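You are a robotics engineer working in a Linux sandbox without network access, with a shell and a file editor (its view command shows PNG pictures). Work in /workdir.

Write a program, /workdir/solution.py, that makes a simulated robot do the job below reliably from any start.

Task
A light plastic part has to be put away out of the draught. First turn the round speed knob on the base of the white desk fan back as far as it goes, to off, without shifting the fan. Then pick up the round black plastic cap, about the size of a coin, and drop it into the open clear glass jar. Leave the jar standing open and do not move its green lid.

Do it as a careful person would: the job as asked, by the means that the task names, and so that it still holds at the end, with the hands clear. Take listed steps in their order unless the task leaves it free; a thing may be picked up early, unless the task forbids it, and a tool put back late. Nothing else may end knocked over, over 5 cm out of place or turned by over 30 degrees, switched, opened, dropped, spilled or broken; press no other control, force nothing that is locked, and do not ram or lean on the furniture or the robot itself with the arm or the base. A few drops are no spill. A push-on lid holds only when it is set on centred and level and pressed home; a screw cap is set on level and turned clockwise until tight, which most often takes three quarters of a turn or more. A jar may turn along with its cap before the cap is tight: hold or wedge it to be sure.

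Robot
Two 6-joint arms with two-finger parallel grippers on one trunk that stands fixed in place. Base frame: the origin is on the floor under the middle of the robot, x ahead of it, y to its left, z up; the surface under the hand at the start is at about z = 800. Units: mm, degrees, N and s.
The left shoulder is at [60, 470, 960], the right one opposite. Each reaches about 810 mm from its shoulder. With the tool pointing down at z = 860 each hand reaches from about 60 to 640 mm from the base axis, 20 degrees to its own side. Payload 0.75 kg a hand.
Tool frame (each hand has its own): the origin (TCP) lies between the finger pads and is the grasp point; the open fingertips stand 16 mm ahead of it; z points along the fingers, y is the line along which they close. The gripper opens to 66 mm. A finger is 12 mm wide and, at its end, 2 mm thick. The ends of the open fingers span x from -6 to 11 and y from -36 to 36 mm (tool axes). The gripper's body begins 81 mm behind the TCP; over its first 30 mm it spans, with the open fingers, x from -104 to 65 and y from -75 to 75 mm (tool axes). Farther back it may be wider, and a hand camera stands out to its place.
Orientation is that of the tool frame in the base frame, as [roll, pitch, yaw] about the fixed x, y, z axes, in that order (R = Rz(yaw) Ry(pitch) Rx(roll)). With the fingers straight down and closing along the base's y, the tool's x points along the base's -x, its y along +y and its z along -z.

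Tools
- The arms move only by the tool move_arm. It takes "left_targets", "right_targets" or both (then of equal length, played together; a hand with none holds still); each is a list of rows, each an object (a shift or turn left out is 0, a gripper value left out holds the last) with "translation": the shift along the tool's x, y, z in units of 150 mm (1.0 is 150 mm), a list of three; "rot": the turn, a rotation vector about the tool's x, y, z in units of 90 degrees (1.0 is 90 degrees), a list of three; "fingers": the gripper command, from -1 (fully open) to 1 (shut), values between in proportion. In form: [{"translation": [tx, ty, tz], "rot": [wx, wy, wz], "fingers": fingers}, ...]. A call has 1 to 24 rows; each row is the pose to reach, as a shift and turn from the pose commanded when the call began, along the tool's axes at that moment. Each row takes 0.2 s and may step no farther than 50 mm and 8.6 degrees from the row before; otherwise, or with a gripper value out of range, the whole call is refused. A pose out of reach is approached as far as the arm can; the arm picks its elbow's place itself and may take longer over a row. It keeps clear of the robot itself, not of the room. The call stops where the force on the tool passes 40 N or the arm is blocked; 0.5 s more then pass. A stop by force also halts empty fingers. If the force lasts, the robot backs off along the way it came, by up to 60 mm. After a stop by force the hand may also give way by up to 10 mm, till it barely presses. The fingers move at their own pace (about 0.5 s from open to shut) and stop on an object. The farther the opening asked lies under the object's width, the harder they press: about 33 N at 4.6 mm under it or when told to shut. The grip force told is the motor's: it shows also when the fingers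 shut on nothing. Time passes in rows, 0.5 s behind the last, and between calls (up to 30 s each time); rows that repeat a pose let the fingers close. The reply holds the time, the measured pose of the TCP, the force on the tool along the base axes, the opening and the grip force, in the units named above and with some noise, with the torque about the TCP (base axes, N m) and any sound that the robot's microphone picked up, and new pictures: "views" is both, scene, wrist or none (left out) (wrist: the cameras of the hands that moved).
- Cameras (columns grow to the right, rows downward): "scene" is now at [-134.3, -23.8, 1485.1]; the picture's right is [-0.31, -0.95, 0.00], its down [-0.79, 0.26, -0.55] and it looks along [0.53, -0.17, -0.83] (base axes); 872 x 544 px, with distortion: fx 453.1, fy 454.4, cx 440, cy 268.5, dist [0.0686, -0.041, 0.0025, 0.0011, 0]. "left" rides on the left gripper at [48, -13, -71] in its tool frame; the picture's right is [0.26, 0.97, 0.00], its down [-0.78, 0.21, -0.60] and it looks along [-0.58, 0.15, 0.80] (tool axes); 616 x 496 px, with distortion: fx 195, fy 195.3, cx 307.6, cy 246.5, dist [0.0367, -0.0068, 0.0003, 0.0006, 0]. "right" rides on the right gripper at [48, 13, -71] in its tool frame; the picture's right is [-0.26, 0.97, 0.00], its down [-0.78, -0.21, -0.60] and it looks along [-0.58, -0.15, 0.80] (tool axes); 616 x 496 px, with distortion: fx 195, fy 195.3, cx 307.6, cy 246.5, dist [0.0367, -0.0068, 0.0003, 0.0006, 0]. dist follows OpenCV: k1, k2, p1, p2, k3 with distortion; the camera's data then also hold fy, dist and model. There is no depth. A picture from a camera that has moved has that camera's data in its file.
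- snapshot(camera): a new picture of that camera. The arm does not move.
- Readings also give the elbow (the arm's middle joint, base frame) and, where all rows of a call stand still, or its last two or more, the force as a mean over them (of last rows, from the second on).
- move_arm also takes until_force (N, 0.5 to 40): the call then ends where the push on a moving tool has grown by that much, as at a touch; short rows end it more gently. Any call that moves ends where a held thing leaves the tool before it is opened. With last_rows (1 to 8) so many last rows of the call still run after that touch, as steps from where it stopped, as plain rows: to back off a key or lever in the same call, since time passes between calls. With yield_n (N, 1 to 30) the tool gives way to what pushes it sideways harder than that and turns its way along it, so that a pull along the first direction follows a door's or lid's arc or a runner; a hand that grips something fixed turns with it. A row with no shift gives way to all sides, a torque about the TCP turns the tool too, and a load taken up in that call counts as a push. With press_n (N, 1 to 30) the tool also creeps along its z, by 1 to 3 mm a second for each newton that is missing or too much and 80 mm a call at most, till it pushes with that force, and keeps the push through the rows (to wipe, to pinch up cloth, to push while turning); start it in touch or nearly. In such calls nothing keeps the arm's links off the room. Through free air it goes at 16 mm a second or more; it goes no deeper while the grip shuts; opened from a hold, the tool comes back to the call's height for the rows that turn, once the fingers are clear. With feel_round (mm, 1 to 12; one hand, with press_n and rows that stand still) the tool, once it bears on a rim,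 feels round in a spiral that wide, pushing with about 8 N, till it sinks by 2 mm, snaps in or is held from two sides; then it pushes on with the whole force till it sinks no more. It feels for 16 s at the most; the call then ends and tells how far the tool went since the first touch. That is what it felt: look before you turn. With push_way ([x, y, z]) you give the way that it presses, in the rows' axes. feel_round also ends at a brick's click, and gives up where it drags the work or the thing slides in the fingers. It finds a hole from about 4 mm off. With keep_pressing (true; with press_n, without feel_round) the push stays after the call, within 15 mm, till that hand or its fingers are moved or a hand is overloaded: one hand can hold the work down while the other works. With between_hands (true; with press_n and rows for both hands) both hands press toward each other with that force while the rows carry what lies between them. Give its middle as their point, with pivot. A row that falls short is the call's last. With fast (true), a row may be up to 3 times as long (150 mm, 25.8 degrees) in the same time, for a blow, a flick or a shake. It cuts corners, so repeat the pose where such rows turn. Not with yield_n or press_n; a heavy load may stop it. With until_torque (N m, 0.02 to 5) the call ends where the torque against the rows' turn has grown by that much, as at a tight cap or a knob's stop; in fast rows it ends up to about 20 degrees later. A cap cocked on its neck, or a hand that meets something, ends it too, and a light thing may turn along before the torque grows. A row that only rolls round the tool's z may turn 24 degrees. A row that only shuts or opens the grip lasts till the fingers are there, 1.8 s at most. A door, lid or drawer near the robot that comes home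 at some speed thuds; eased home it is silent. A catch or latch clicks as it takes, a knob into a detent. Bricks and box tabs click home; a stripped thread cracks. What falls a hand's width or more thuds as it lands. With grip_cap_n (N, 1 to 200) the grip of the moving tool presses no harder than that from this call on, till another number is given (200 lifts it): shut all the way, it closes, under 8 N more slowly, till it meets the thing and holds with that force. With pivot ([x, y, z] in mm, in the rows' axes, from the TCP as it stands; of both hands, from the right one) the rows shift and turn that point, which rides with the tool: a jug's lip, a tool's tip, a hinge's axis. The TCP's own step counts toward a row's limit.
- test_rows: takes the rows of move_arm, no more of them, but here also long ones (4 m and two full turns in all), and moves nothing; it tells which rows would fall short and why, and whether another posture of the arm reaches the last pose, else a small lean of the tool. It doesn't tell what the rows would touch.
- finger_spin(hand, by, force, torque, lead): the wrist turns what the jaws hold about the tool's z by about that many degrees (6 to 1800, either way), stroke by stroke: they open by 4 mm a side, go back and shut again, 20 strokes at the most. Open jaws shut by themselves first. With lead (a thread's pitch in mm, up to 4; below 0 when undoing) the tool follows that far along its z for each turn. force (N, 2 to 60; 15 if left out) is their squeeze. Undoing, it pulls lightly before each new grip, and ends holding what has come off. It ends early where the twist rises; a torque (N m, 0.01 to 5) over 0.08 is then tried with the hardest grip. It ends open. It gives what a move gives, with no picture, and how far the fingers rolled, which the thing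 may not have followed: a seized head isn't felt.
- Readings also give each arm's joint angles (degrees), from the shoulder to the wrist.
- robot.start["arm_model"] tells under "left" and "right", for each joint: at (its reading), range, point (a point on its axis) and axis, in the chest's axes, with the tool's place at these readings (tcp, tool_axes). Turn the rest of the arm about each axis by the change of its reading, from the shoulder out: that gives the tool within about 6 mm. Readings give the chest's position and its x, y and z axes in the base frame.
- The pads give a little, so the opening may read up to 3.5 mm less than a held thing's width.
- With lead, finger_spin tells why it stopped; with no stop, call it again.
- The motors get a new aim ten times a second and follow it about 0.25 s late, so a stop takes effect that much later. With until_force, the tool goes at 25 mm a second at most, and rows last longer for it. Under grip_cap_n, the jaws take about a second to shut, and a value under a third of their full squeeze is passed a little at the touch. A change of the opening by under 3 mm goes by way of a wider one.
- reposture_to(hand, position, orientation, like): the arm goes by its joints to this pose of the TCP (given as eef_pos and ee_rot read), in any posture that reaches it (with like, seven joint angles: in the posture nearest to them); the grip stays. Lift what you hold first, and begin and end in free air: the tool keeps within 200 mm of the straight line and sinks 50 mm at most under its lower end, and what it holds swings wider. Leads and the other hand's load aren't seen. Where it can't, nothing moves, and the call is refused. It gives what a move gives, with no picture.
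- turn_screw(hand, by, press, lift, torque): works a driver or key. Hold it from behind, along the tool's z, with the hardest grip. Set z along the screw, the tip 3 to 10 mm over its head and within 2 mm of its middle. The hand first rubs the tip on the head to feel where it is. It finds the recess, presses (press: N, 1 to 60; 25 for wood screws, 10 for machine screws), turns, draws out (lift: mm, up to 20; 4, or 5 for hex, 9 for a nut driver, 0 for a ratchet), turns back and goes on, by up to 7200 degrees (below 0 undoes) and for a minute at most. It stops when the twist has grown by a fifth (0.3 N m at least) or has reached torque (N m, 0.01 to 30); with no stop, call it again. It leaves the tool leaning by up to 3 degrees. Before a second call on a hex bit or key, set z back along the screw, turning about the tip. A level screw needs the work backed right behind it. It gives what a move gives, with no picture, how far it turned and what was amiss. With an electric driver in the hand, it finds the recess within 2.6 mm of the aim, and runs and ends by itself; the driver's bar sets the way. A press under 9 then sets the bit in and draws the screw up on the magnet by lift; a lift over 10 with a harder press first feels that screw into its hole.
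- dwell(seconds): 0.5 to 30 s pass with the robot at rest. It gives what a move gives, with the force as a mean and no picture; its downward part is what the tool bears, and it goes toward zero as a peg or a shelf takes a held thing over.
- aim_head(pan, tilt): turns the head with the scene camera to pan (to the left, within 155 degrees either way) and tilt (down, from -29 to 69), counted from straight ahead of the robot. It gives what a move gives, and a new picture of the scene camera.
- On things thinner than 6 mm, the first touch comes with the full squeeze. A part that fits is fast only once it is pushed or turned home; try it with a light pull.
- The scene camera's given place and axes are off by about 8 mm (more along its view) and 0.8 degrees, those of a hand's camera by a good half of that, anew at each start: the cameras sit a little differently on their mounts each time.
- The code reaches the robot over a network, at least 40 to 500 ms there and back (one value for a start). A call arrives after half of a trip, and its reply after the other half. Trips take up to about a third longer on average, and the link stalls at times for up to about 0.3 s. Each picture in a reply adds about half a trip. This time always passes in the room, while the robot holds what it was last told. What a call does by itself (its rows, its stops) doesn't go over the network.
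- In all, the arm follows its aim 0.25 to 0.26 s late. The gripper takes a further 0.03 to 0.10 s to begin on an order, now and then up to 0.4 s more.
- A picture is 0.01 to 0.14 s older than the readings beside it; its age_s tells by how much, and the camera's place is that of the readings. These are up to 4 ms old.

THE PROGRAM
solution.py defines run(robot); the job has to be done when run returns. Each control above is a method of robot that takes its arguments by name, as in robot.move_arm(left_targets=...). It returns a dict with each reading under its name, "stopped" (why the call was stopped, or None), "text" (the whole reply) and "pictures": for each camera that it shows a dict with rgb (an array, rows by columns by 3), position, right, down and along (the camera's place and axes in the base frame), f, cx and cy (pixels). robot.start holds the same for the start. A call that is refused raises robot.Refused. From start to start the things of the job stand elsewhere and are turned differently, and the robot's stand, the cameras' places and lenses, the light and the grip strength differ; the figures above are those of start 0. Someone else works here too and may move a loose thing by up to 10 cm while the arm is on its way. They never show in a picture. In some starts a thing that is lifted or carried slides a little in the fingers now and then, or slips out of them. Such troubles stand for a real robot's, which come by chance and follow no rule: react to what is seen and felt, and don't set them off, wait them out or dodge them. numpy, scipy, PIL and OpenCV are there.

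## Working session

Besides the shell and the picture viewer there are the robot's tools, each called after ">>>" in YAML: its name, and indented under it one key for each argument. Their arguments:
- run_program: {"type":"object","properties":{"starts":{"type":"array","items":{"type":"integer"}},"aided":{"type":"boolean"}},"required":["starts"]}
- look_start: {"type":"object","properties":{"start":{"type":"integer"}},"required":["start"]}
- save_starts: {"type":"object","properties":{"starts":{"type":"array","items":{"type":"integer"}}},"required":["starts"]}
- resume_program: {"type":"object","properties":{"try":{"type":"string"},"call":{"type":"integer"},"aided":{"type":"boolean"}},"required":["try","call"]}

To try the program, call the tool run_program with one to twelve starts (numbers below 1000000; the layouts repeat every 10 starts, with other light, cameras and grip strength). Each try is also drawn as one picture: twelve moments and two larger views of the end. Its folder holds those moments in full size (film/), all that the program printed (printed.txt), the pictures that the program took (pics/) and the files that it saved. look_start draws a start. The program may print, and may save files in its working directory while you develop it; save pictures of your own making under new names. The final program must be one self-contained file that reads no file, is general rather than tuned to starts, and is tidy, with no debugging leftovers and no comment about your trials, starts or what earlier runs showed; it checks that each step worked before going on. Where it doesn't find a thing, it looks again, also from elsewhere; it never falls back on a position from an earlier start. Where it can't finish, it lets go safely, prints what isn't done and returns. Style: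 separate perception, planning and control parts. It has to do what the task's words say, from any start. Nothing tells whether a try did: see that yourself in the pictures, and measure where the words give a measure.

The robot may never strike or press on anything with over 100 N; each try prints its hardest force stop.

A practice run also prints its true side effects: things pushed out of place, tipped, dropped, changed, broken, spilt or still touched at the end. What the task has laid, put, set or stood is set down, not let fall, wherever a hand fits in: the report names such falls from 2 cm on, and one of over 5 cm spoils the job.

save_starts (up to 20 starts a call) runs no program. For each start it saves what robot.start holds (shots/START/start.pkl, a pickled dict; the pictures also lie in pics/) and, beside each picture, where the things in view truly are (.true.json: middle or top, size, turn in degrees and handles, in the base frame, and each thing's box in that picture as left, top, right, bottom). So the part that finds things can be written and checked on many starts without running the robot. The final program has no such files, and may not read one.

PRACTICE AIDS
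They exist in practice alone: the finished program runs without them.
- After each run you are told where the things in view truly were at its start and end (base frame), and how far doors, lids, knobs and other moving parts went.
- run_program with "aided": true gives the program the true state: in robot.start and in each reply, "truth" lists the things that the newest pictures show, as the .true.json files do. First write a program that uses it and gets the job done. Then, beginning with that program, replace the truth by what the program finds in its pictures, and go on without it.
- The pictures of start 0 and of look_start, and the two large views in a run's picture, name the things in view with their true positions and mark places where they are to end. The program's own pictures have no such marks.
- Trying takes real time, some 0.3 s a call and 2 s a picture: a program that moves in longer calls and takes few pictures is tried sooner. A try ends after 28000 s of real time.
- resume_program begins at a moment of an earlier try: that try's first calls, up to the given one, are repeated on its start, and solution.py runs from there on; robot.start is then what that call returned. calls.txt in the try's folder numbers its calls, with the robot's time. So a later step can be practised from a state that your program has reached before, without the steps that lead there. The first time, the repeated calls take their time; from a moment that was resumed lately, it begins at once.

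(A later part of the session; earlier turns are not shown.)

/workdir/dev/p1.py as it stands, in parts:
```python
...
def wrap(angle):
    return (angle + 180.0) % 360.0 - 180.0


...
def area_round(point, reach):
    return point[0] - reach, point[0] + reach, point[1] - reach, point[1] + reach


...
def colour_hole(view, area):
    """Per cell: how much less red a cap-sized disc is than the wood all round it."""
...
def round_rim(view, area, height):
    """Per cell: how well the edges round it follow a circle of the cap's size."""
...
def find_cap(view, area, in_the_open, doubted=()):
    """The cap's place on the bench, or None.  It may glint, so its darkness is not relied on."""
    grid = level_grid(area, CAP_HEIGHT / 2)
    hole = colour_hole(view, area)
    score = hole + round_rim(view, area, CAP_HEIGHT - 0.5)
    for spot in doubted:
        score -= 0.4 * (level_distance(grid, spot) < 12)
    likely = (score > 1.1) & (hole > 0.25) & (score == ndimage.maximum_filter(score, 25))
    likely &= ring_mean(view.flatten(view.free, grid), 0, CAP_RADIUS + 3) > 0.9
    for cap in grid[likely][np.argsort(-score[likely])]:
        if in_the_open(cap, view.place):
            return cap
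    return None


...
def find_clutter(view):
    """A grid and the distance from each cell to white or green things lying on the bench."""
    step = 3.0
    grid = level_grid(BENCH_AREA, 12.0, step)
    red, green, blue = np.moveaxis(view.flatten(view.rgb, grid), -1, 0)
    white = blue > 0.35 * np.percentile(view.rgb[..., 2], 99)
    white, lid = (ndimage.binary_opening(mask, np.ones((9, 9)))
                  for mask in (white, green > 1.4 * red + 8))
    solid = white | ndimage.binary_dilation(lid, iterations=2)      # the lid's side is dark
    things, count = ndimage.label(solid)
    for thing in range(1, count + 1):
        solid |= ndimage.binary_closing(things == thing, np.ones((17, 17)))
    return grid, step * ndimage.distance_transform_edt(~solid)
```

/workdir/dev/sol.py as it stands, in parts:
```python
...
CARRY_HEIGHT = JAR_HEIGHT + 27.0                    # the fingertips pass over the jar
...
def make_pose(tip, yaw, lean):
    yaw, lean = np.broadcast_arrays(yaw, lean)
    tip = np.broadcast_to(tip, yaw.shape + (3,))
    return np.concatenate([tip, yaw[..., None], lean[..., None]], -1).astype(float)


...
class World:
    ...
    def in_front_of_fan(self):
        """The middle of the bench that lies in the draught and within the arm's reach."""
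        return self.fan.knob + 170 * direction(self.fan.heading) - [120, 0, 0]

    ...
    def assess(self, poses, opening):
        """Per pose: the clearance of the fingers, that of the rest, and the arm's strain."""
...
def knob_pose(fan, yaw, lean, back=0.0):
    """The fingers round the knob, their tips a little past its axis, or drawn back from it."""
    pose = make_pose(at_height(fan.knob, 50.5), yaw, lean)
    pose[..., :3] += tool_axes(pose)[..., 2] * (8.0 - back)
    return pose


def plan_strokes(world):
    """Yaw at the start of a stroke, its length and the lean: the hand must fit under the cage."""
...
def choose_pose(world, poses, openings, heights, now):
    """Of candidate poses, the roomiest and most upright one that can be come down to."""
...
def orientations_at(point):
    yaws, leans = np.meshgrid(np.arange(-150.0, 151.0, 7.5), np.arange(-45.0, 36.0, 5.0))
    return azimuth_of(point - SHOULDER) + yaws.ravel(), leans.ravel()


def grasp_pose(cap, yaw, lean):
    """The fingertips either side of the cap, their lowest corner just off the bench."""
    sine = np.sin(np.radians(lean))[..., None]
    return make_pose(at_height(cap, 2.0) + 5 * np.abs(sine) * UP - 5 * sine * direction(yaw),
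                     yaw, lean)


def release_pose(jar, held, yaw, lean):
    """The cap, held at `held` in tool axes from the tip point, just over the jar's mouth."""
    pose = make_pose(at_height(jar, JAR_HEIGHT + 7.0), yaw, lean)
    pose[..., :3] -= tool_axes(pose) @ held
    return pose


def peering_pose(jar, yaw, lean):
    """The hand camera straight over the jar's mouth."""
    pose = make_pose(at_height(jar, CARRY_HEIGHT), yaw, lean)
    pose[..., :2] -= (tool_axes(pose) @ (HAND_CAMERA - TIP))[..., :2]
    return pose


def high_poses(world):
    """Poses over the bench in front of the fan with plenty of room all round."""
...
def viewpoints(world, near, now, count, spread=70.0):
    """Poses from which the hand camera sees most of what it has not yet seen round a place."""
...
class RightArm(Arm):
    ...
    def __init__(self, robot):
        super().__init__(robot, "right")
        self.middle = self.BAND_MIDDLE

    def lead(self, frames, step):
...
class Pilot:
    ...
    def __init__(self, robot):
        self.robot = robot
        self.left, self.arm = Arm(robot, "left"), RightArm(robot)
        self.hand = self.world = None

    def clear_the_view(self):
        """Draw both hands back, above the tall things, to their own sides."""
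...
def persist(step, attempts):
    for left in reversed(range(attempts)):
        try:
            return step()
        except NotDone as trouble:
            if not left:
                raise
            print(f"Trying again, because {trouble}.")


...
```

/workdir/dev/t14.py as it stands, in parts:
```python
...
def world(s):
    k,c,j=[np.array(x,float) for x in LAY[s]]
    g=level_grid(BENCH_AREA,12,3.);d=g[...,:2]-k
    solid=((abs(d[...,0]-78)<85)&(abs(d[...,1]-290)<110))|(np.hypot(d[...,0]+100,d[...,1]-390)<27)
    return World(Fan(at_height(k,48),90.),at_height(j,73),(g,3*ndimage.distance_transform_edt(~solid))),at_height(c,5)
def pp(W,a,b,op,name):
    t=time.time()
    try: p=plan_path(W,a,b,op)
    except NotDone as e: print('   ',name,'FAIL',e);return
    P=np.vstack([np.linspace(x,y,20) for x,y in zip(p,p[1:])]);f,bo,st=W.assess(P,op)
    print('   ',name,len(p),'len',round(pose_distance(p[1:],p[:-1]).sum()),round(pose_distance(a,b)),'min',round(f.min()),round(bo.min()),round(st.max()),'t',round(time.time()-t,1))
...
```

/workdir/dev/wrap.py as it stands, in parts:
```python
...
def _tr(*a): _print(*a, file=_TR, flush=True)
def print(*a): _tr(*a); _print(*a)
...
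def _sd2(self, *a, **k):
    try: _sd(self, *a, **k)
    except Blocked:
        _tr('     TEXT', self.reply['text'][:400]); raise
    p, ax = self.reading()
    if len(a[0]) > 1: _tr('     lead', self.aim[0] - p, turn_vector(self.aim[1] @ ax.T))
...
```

View /tmp/m.png

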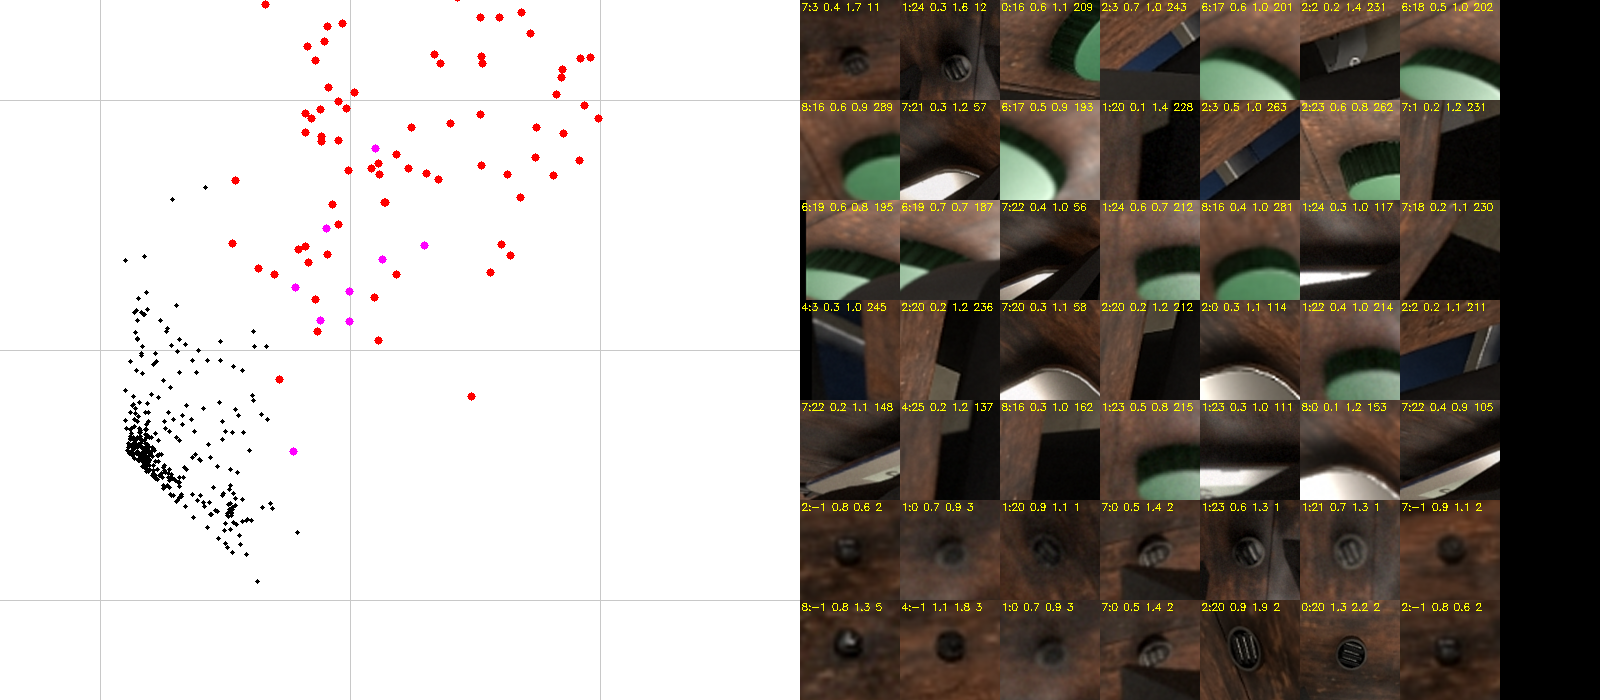

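```bash
cd /workdir/dev; python - <<'E'
s=open('p1.py').read()
s=s.replace("iterations=2) ","iterations=4) ").replace("(score > 1.1) & (hole > 0.25)","(score > 1.3) & (hole > 0.35)")
open('p1.py','w').write(s)
s=open('p3.py').read()
s=s.replace("        self.hand = self.world = None\n","        self.hand = self.world = None\n        self.jar_in_sight = False\n")
s=s.replace("self.middle = self.BAND_MIDDLE\n","self.middle = self.BAND_MIDDLE.copy()\n")
open('p3.py','w').write(s)
s=open('wrap.py').read()
s=s.replace('Job.','Pilot.').replace('except Blocked','except NotDone')
s=s.replace("_lh = Pilot","""_fc = find_cap
def find_cap(view, *a, **k):
    r = _fc(view, *a, **k)
    if r is not None:
        ar = area_round(r, 30); _tr('     cap', r, round(float(colour_hole(view, ar)[30, 30]), 2), round(float(round_rim(view, ar, 9.5)[30, 30]), 2))
    else: _tr('     cap None')
    return r
_fj = find_jar
def find_jar(*a, **k):
    r = _fj(*a, **k); _tr('     jar', r); return r
_pp = plan_path
def plan_path(w, a, b, o):
    t = _time.process_time(); r = _pp(w, a, b, o)
    P = np.vstack([np.linspace(x, y, 20) for x, y in zip(r, r[1:])]); f, bo, st = w.assess(P, o)
    _tr('     path', a, '->', b, len(r), 'min', round(f.min()), round(bo.min()), round(st.max(), 1), 'cpu', round(_time.process_time() - t, 1)); return r
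_lh = Pilot""")
open('wrap.py','w').write(s)
E
cat p1.py p2.py p3.py > sol.py
cat > t23.py <<'E'
from t14 import *
import itertools
for s in range(10):
    W,cap=world(s);W.doubt=30
    park=make_pose([197,-400,1084],0,0)
    vp=list(viewpoints(W,W.in_front_of_fan(),park,5))
    print(s,'high',len(high_poses(W)),W.assess(park[None],66),vp[:2])
    pp(W,park,vp[0],66,'park->vp')
    W.doubt=0
    yaw,L,lean=plan_strokes(W);print('    strokes',yaw,L,lean)
    pp(W,vp[0],knob_pose(W.fan,yaw+L/2,lean,22),50,'vp->knob')
    v2=list(viewpoints(W,cap,knob_pose(W.fan,yaw+L/2,lean,22),3));print('   ',v2)
    pp(W,knob_pose(W.fan,yaw+L/2,lean,22),v2[0],50,'out')
    g=choose_pose(W,grasp_pose(cap,*orientations_at(cap)),(44,18),np.linspace(0,CARRY_HEIGHT,6),v2[0]);print('    grasp',g,W.assess(g[None],44))
    r=choose_pose(W,release_pose(W.jar,np.array([0,0,-3.]),*orientations_at(W.jar)),(17,),(8,40),g);print('    rel',r,W.assess(r[None],17))
    q=choose_pose(W,peering_pose(W.jar,*orientations_at(W.jar)),(27,44),(0,),r);print('    peer',q,W.assess(q[None],44))
E
time python t23.py
```

```text
0 high 286 (array([123.]), array([78.]), array([0.])) [array([ 300., -150.,  950.,    0.,  -20.]), array([360., -90., 950.,  90.,   0.])]
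    park->vp 5 len 318 308 min 63 39 0 t 3.0
    strokes 92.0 32.0 54.0
    vp->knob 5 len 416 381 min 11 27 0 t 3.0
    [array([420., -90., 950.,  60.,   0.]), array([360., -90., 950., 180.,   0.]), array([360., -90., 950., 120.,  20.])]
    out 2 len 269 269 min 11 27 1 t 0.0
    grasp [ 407. -102.  802.   62.    0.] (array([14.]), array([34.]), array([0.]))
    rel [293.  -2. 892.  64.   0.] (array([4.]), array([46.]), array([0.]))
    peer [331. -29. 915. -19.   0.] (array([32.]), array([72.]), array([0.]))
1 high 225 (array([135.]), array([88.]), array([0.])) [array([300., -40., 950.,  30., -20.]), array([ 360.,  -40., 1000.,   90.,    0.])]
    park->vp 5 len 414 407 min 53 35 0 t 2.5
    strokes 94.0 32.0 53.0
    vp->knob 5 len 408 372 min 11 17 2 t 2.6
    [array([360., -40., 950.,  90.,   0.]), array([360., -40., 950., 180.,   0.]), array([ 360., -100.,  950.,  120.,   20.])]
    out 5 len 399 272 min 11 20 1 t 2.5
    grasp [434. -59. 802. 115.   0.] (array([14.]), array([26.]), array([0.]))
    rel [371.  11. 892.  80. -15.] (array([3.]), array([44.]), array([0.]))
    peer [362. -36. 915. -85.   0.] (array([32.]), array([43.]), array([0.]))
2 high 310 (array([123.]), array([78.]), array([0.])) [array([ 300., -150.,  950.,    0.,  -20.]), array([ 420.,  -90., 1000.,   60.,    0.])]
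    park->vp 5 len 318 308 min 50 39 0 t 2.5
    strokes 92.0 32.0 54.0
    vp->knob 5 len 443 381 min 11 27 1 t 2.5
    [array([360., -90., 950., 120.,  20.]), array([360., -90., 950., 150.,  20.]), array([240.,  30., 950., 150.,  20.])]
    out 5 len 259 241 min 11 27 0 t 2.5
    grasp [ 409. -166.  802.   86.    5.] (array([14.]), array([24.]), array([0.]))
    rel [346. -53. 892.  86.   0.] (array([4.]), array([46.]), array([0.]))
    peer [316. -17. 915. 146.   0.] (array([32.]), array([72.]), array([0.]))
3 high 172 (array([135.]), array([88.]), array([0.])) [array([ 360.,  -40., 1000.,  180.,    0.]), array([ 300.,  -40., 1000.,  180.,    0.])]
    park->vp 5 len 558 541 min 42 35 1 t 2.5
    strokes 94.0 32.0 53.0
    vp->knob 5 len 334 322 min 11 27 1 t 2.6
    [array([360., -40., 950., 180.,   0.]), array([360.,  20., 950.,  60., -20.]), array([ 360., -100.,  950.,   90.,    0.])]
    out 5 len 321 303 min 11 27 0 t 2.3
    grasp [417.  -6. 803.  52. -10.] (array([14.]), array([25.]), array([0.]))
    rel [302. -29. 892.  54.   0.] (array([4.]), array([46.]), array([0.]))
    peer [348. -35. 915.   9.   0.] (array([32.]), array([72.]), array([0.]))
4 high 335 (array([123.]), array([78.]), array([0.])) [array([300., -90., 950.,  30., -20.]), array([ 360.,  -90., 1000.,   90.,    0.])]
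    park->vp 5 len 368 363 min 50 35 0 t 2.4
    strokes 92.0 32.0 54.0
    vp->knob 5 len 425 372 min 11 11 0 t 2.5
    [array([ 300., -150.,  950.,   30.,  -20.]), array([ 300., -150.,  950.,  -60.,  -20.]), array([240., -90., 950.,   0., -20.])]
    out 5 len 412 351 min 11 7 1 t 2.6
    grasp [ 340. -132.  802.   28.    0.] (array([14.]), array([27.]), array([0.]))
    rel [386. -43. 892.  30.  -5.] (array([4.]), array([46.]), array([0.]))
    peer [409. -84. 915. -45.   0.] (array([32.]), array([61.]), array([0.]))
5 high 377 (array([159.]), array([103.]), array([0.])) [array([ 350., -140.,  950.,   30.,  -20.]), array([ 410., -140., 1000.,   90.,    0.])]
    park->vp 2 len 341 341 min 57 49 0 t 0.0
    strokes 88.0 32.0 53.0
    vp->knob 5 len 410 367 min 11 5 1 t 3.0
    [array([ 350., -140.,  950.,   30.,    0.]), array([290., -80., 950., -30., -20.]), array([ 350., -200.,  950.,  -60.,  -20.])]
    out 5 len 364 335 min 11 5 1 t 2.3
    grasp [ 342. -127.  802.   28.    0.] (array([14.]), array([26.]), array([0.]))
    rel [ 433. -111.  892.   29.    0.] (array([4.]), array([46.]), array([0.]))
    peer [ 465. -145.  915.  -31.    0.] (array([32.]), array([68.]), array([0.]))
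6 high 181 (array([135.]), array([88.]), array([0.])) [array([ 360.,  -40., 1000.,  180.,    0.]), array([240.,  20., 950.,   0., -20.])]
    park->vp 5 len 558 541 min 42 35 1 t 2.3
    strokes 94.0 32.0 53.0
    vp->knob 5 len 333 322 min 11 27 1 t 2.5
    [array([360., -40., 950., 180.,   0.]), array([360., -40., 950.,  60., -20.]), array([240., -40., 950.,   0., -20.])]
    out 5 len 318 303 min 11 27 0 t 2.7
    grasp [381. -45. 803. 173. -10.] (array([14.]), array([25.]), array([0.]))
    rel [313. -39. 892. 172.   0.] (array([4.]), array([46.]), array([0.]))
    peer [270. -20. 915. 172.   0.] (array([32.]), array([72.]), array([0.]))
7 high 195 (array([184.]), array([126.]), array([0.])) [array([ 350., -100.,  950.,    0.,  -20.]), array([350., -40., 950.,  60., -20.])]
    park->vp 5 len 375 367 min 62 35 0 t 2.4
    strokes 110.0 24.0 54.0
    vp->knob 5 len 449 397 min 11 23 1 t 2.0
    [array([410., -40., 950.,  60., -20.]), array([410., -40., 950., -30., -20.]), array([ 470.,  -40., 1000.,   60.,  -20.])]
    out 5 len 362 334 min 11 23 1 t 4.1
    grasp [480.  -8. 804.  55. -25.] (array([15.]), array([30.]), array([0.]))
    rel [398.  80. 892.  58. -30.] (array([3.]), array([39.]), array([0.]))
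    peer [384.  75. 915. -92.  25.] (array([26.]), array([64.]), array([0.]))
8 high 249 (array([169.]), array([119.]), array([0.])) [array([ 290., -150.,  950.,    0.,  -20.]), array([470., -90., 950.,   0., -20.])]
    park->vp 2 len 304 304 min 68 45 0 t 0.0
    strokes 100.0 32.0 54.0
    vp->knob 5 len 461 420 min 11 6 2 t 2.7
    [array([ 350., -150.,  950.,  150.,   20.]), array([ 410., -150.,  950.,   90.,    0.]), array([350., -30., 950., -30., -20.])]
    out 5 len 295 253 min 11 6 1 t 2.2
    grasp [ 420. -185.  802.   83.    0.] (array([14.]), array([20.]), array([0.]))
    rel [391. -92. 892.  86.   0.] (array([4.]), array([46.]), array([0.]))
    peer [371. -50. 915. 131.   0.] (array([32.]), array([72.]), array([0.]))
9 high 334 (array([123.]), array([78.]), array([0.])) [array([ 300., -150.,  950.,    0.,  -20.]), array([360., -90., 950.,  90.,   0.])]
    park->vp 5 len 318 308 min 63 39 0 t 2.3
    strokes 92.0 32.0 54.0
    vp->knob 5 len 429 381 min 11 27 0 t 2.5
    [array([ 300., -150.,  950.,   30.,  -20.]), array([ 300., -150.,  950.,   90.,  -20.]), array([ 300., -150.,  950.,  150.,    0.])]
    out 5 len 399 351 min 11 27 1 t 2.5
    grasp [ 321. -117.  802.   31.    0.] (array([14.]), array([34.]), array([0.]))
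    rel [370. -11. 892.  33. -10.] (array([4.]), array([45.]), array([0.]))
    peer [384. -56. 915. -57.   0.] (array([32.]), array([72.]), array([0.]))
real	1m18.942s
user	1m9.376s
sys	0m5.508s
```

```bash
cd /workdir/dev; printf '\n\n' > nl; cat > mk.sh <<'E'
#!/bin/bash
cd /workdir/dev; cat p1.py p2.py p3.py > sol.py
if [ "$1" = final ]; then cp sol.py ../solution.py; else cat sol.py wrap.py > ../solution.py; fi
python -m py_compile ../solution.py && rm -rf ../__pycache__
E
chmod +x mk.sh; ./mk.sh; grep -n -B4 -A2 '^# Planning\|^# Control' sol.py
```

```text
489-    return grid, step * ndimage.distance_transform_edt(~solid)
490-
491-
492-# ======================================================================================
493:# Planning
494-#
495-# A pose of the hand is (x, y, z, yaw, lean): the point between the fingertips, the
--
817-        yield now
818-
819-
820-# ======================================================================================
821:# Control
822-# ======================================================================================
823-
```

>>> run_program:
  starts: [1,7]
  aided: true

```text
start 1: the program ran to its end; ended at 255 s after 112 calls; force stops 0; side effects: none; picture: runs/008_start1/film.png
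truly, at the start (base frame, mm): desk fan speed dial middle [480.0, -210.0, 847.0], turned to 80.0 degrees (shut 0.0, open 120.0); hinge cap middle [434.0, -59.0, 805.0], turned 25.0 degrees; nut jar middle [371.0, 10.0, 844.0], turned -56.0 degrees; desk fan vanes middle [480.0, -238.0, 1065.0], turned to 18329.6 degrees (shut 0.0, open 180.0); lid middle [380.0, 180.0, 807.0], turned -90.0 degrees; desk fan middle [480.0, -280.0, 999.0], turned 180.0 degrees; spray bottle trigger middle [350.0, 389.0, 1025.0], turned to -0.0 degrees (shut 0.0, open 20.0); spray bottle middle [350.0, 352.0, 935.0], turned -90.0 degrees; kitchen scale middle [558.0, 80.0, 809.0], turned 0.0 degrees; cleaning brush middle [515.0, 270.0, 817.0], turned -78.0 degrees; kitchen scale tare button middle [613.0, -6.0, 819.0], slid to -0.0 (shut 0.0, open 2.0)
truly, at the end (base frame, mm): desk fan speed dial middle [480.0, -210.0, 847.0], turned to -0.0 degrees (shut 0.0, open 120.0); hinge cap middle [416.0, 77.0, 809.0], turned 90.0 degrees; nut jar middle [431.0, 78.0, 844.0], turned -60.0 degrees; spray bottle trigger middle [350.0, 389.0, 1025.0], turned to -0.0 degrees (shut 0.0, open 20.0); lid middle [380.0, 180.0, 807.0], turned -90.0 degrees; desk fan vanes middle [480.0, -238.0, 1065.0], turned to 242964.5 degrees (shut 0.0, open 180.0); spray bottle middle [350.0, 352.0, 935.0], turned -90.0 degrees; kitchen scale middle [558.0, 80.0, 809.0], turned 0.0 degrees; desk fan middle [480.0, -280.0, 999.0], turned 180.0 degrees; kitchen scale tare button middle [613.0, -6.0, 819.0], slid to -0.0 (shut 0.0, open 2.0); cleaning brush middle [515.0, 270.0, 817.0], turned -78.0 degrees; cleaning rag middle [373.0, 598.0, 801.0], its own corners [[266.0, 695.0, 801.0], [274.0, 497.0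, 801.0], [473.0, 505.0, 801.0], [465.0, 702.0, 801.0]], 100% lying open; test probe middle [677.0, 3.0, 806.0], turned -95.0 degrees; slotted terminal screw middle [527.0, 426.0, 828.0], turned to 0.0 degrees (shut 0.0, open 340.0)
truly, parts that move: desk fan speed dial turns from 0 (shut) to 120 (open) degrees: 80 at the start, -0 to 80.2 on the way, -0 at the end; desk fan vanes turns from 0 (shut) to 180 (open) degrees: 18329.6 at the start, 18329.6 to 242964 on the way, 242964 at the end; spray bottle trigger turns from 0 (shut) to 20 (open) degrees: -0 at the start, -0 to -0 on the way, -0 at the end; kitchen scale tare button slides from 0 (shut) to 2 (open) mm: -0 at the start, -0 to -0 on the way, -0 at the end; slotted terminal screw turns from 0 (shut) to 340 (open) degrees: 0 at the start, 0 to 0 on the way, 0 at the end; top right small parts cabinet drawer slides from 0 (shut) to 117 (open) mm: 0 at the start, 0 to 0 on the way, 0 at the end; middle right small parts cabinet drawer slides from 0 (shut) to 117 (open) mm: 0 at the start, 0 to 0 on the way, 0 at the end; bottom right small parts cabinet drawer slides from 0 (shut) to 117 (open) mm: 0 at the start, 0 to 0 on the way, 0 at the end
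The knob is at its stop, 0 mm from where it was first seen.
Trying again, because the jar has been moved.
The cap lies in the jar.

start 7: the program ran to its end; ended at 212 s after 120 calls; force stops 0; side effects: none; picture: runs/008_start7/film.png
truly, at the start (base frame, mm): desk fan speed dial middle [530.0, -210.0, 847.0], turned to 80.0 degrees (shut 0.0, open 120.0); hinge cap middle [479.0, -10.0, 805.0], turned -72.0 degrees; nut jar middle [397.0, 79.0, 844.0], turned 9.0 degrees; desk fan vanes middle [530.0, -238.0, 1065.0], turned to 18076.6 degrees (shut 0.0, open 180.0); desk fan middle [530.0, -280.0, 999.0], turned 180.0 degrees; spray bottle trigger middle [400.0, 389.0, 1025.0], turned to -0.0 degrees (shut 0.0, open 20.0); lid middle [430.0, 180.0, 807.0], turned -90.0 degrees; spray bottle middle [400.0, 353.0, 935.0], turned -90.0 degrees; cleaning brush middle [565.0, 270.0, 817.0], turned -78.0 degrees; kitchen scale middle [608.0, 80.0, 809.0], turned 0.0 degrees; spares drawer middle [473.0, 180.0, 680.0], slid to 0.0 (shut 0.0, open 300.0)
truly, at the end (base frame, mm): desk fan speed dial middle [530.0, -210.0, 847.0], turned to -0.0 degrees (shut 0.0, open 120.0); hinge cap middle [391.0, 83.0, 809.0], turned -42.0 degrees; nut jar middle [397.0, 79.0, 844.0], turned 9.0 degrees; spray bottle trigger middle [400.0, 389.0, 1025.0], turned to -0.0 degrees (shut 0.0, open 20.0); lid middle [430.0, 180.0, 807.0], turned -90.0 degrees; spray bottle middle [400.0, 353.0, 935.0], turned -90.0 degrees; desk fan vanes middle [530.0, -238.0, 1065.0], turned to 207268.8 degrees (shut 0.0, open 180.0); kitchen scale middle [608.0, 80.0, 809.0], turned 0.0 degrees; desk fan middle [530.0, -280.0, 999.0], turned -180.0 degrees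; spares drawer middle [473.0, 180.0, 680.0], slid to 0.0 (shut 0.0, open 300.0); kitchen scale tare button middle [663.0, -6.0, 819.0], slid to -0.0 (shut 0.0, open 2.0); cleaning brush middle [565.0, 270.0, 817.0], turned -78.0 degrees; cleaning rag middle [423.0, 598.0, 801.0], its own corners [[316.0, 695.0, 801.0], [324.0, 497.0, 801.0], [523.0, 505.0, 801.0], [515.0, 702.0, 801.0]], 100% lying open
truly, parts that move: desk fan speed dial turns from 0 (shut) to 120 (open) degrees: 80 at the start, -0 to 80.4 on the way, -0 at the end; desk fan vanes turns from 0 (shut) to 180 (open) degrees: 18076.6 at the start, 18076.6 to 207269 on the way, 207269 at the end; spray bottle trigger turns from 0 (shut) to 20 (open) degrees: -0 at the start, -0 to -0 on the way, -0 at the end; spares drawer slides from 0 (shut) to 300 (open) mm: 0 at the start, 0 to 0 on the way, 0 at the end; kitchen scale tare button slides from 0 (shut) to 2 (open) mm: -0 at the start, -0 to -0 on the way, -0 at the end; middle right small parts cabinet drawer slides from 0 (shut) to 117 (open) mm: 0 at the start, 0 to 0 on the way, 0 at the end; top right small parts cabinet drawer slides from 0 (shut) to 117 (open) mm: 0 at the start, 0 to 0 on the way, 0 at the end; bottom right small parts cabinet drawer slides from 0 (shut) to 117 (open) mm: 0 at the start, 0 to 0 on the way, 0 at the end
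The knob is at its stop, 0 mm from where it was first seen.
The cap lies in the jar.
```

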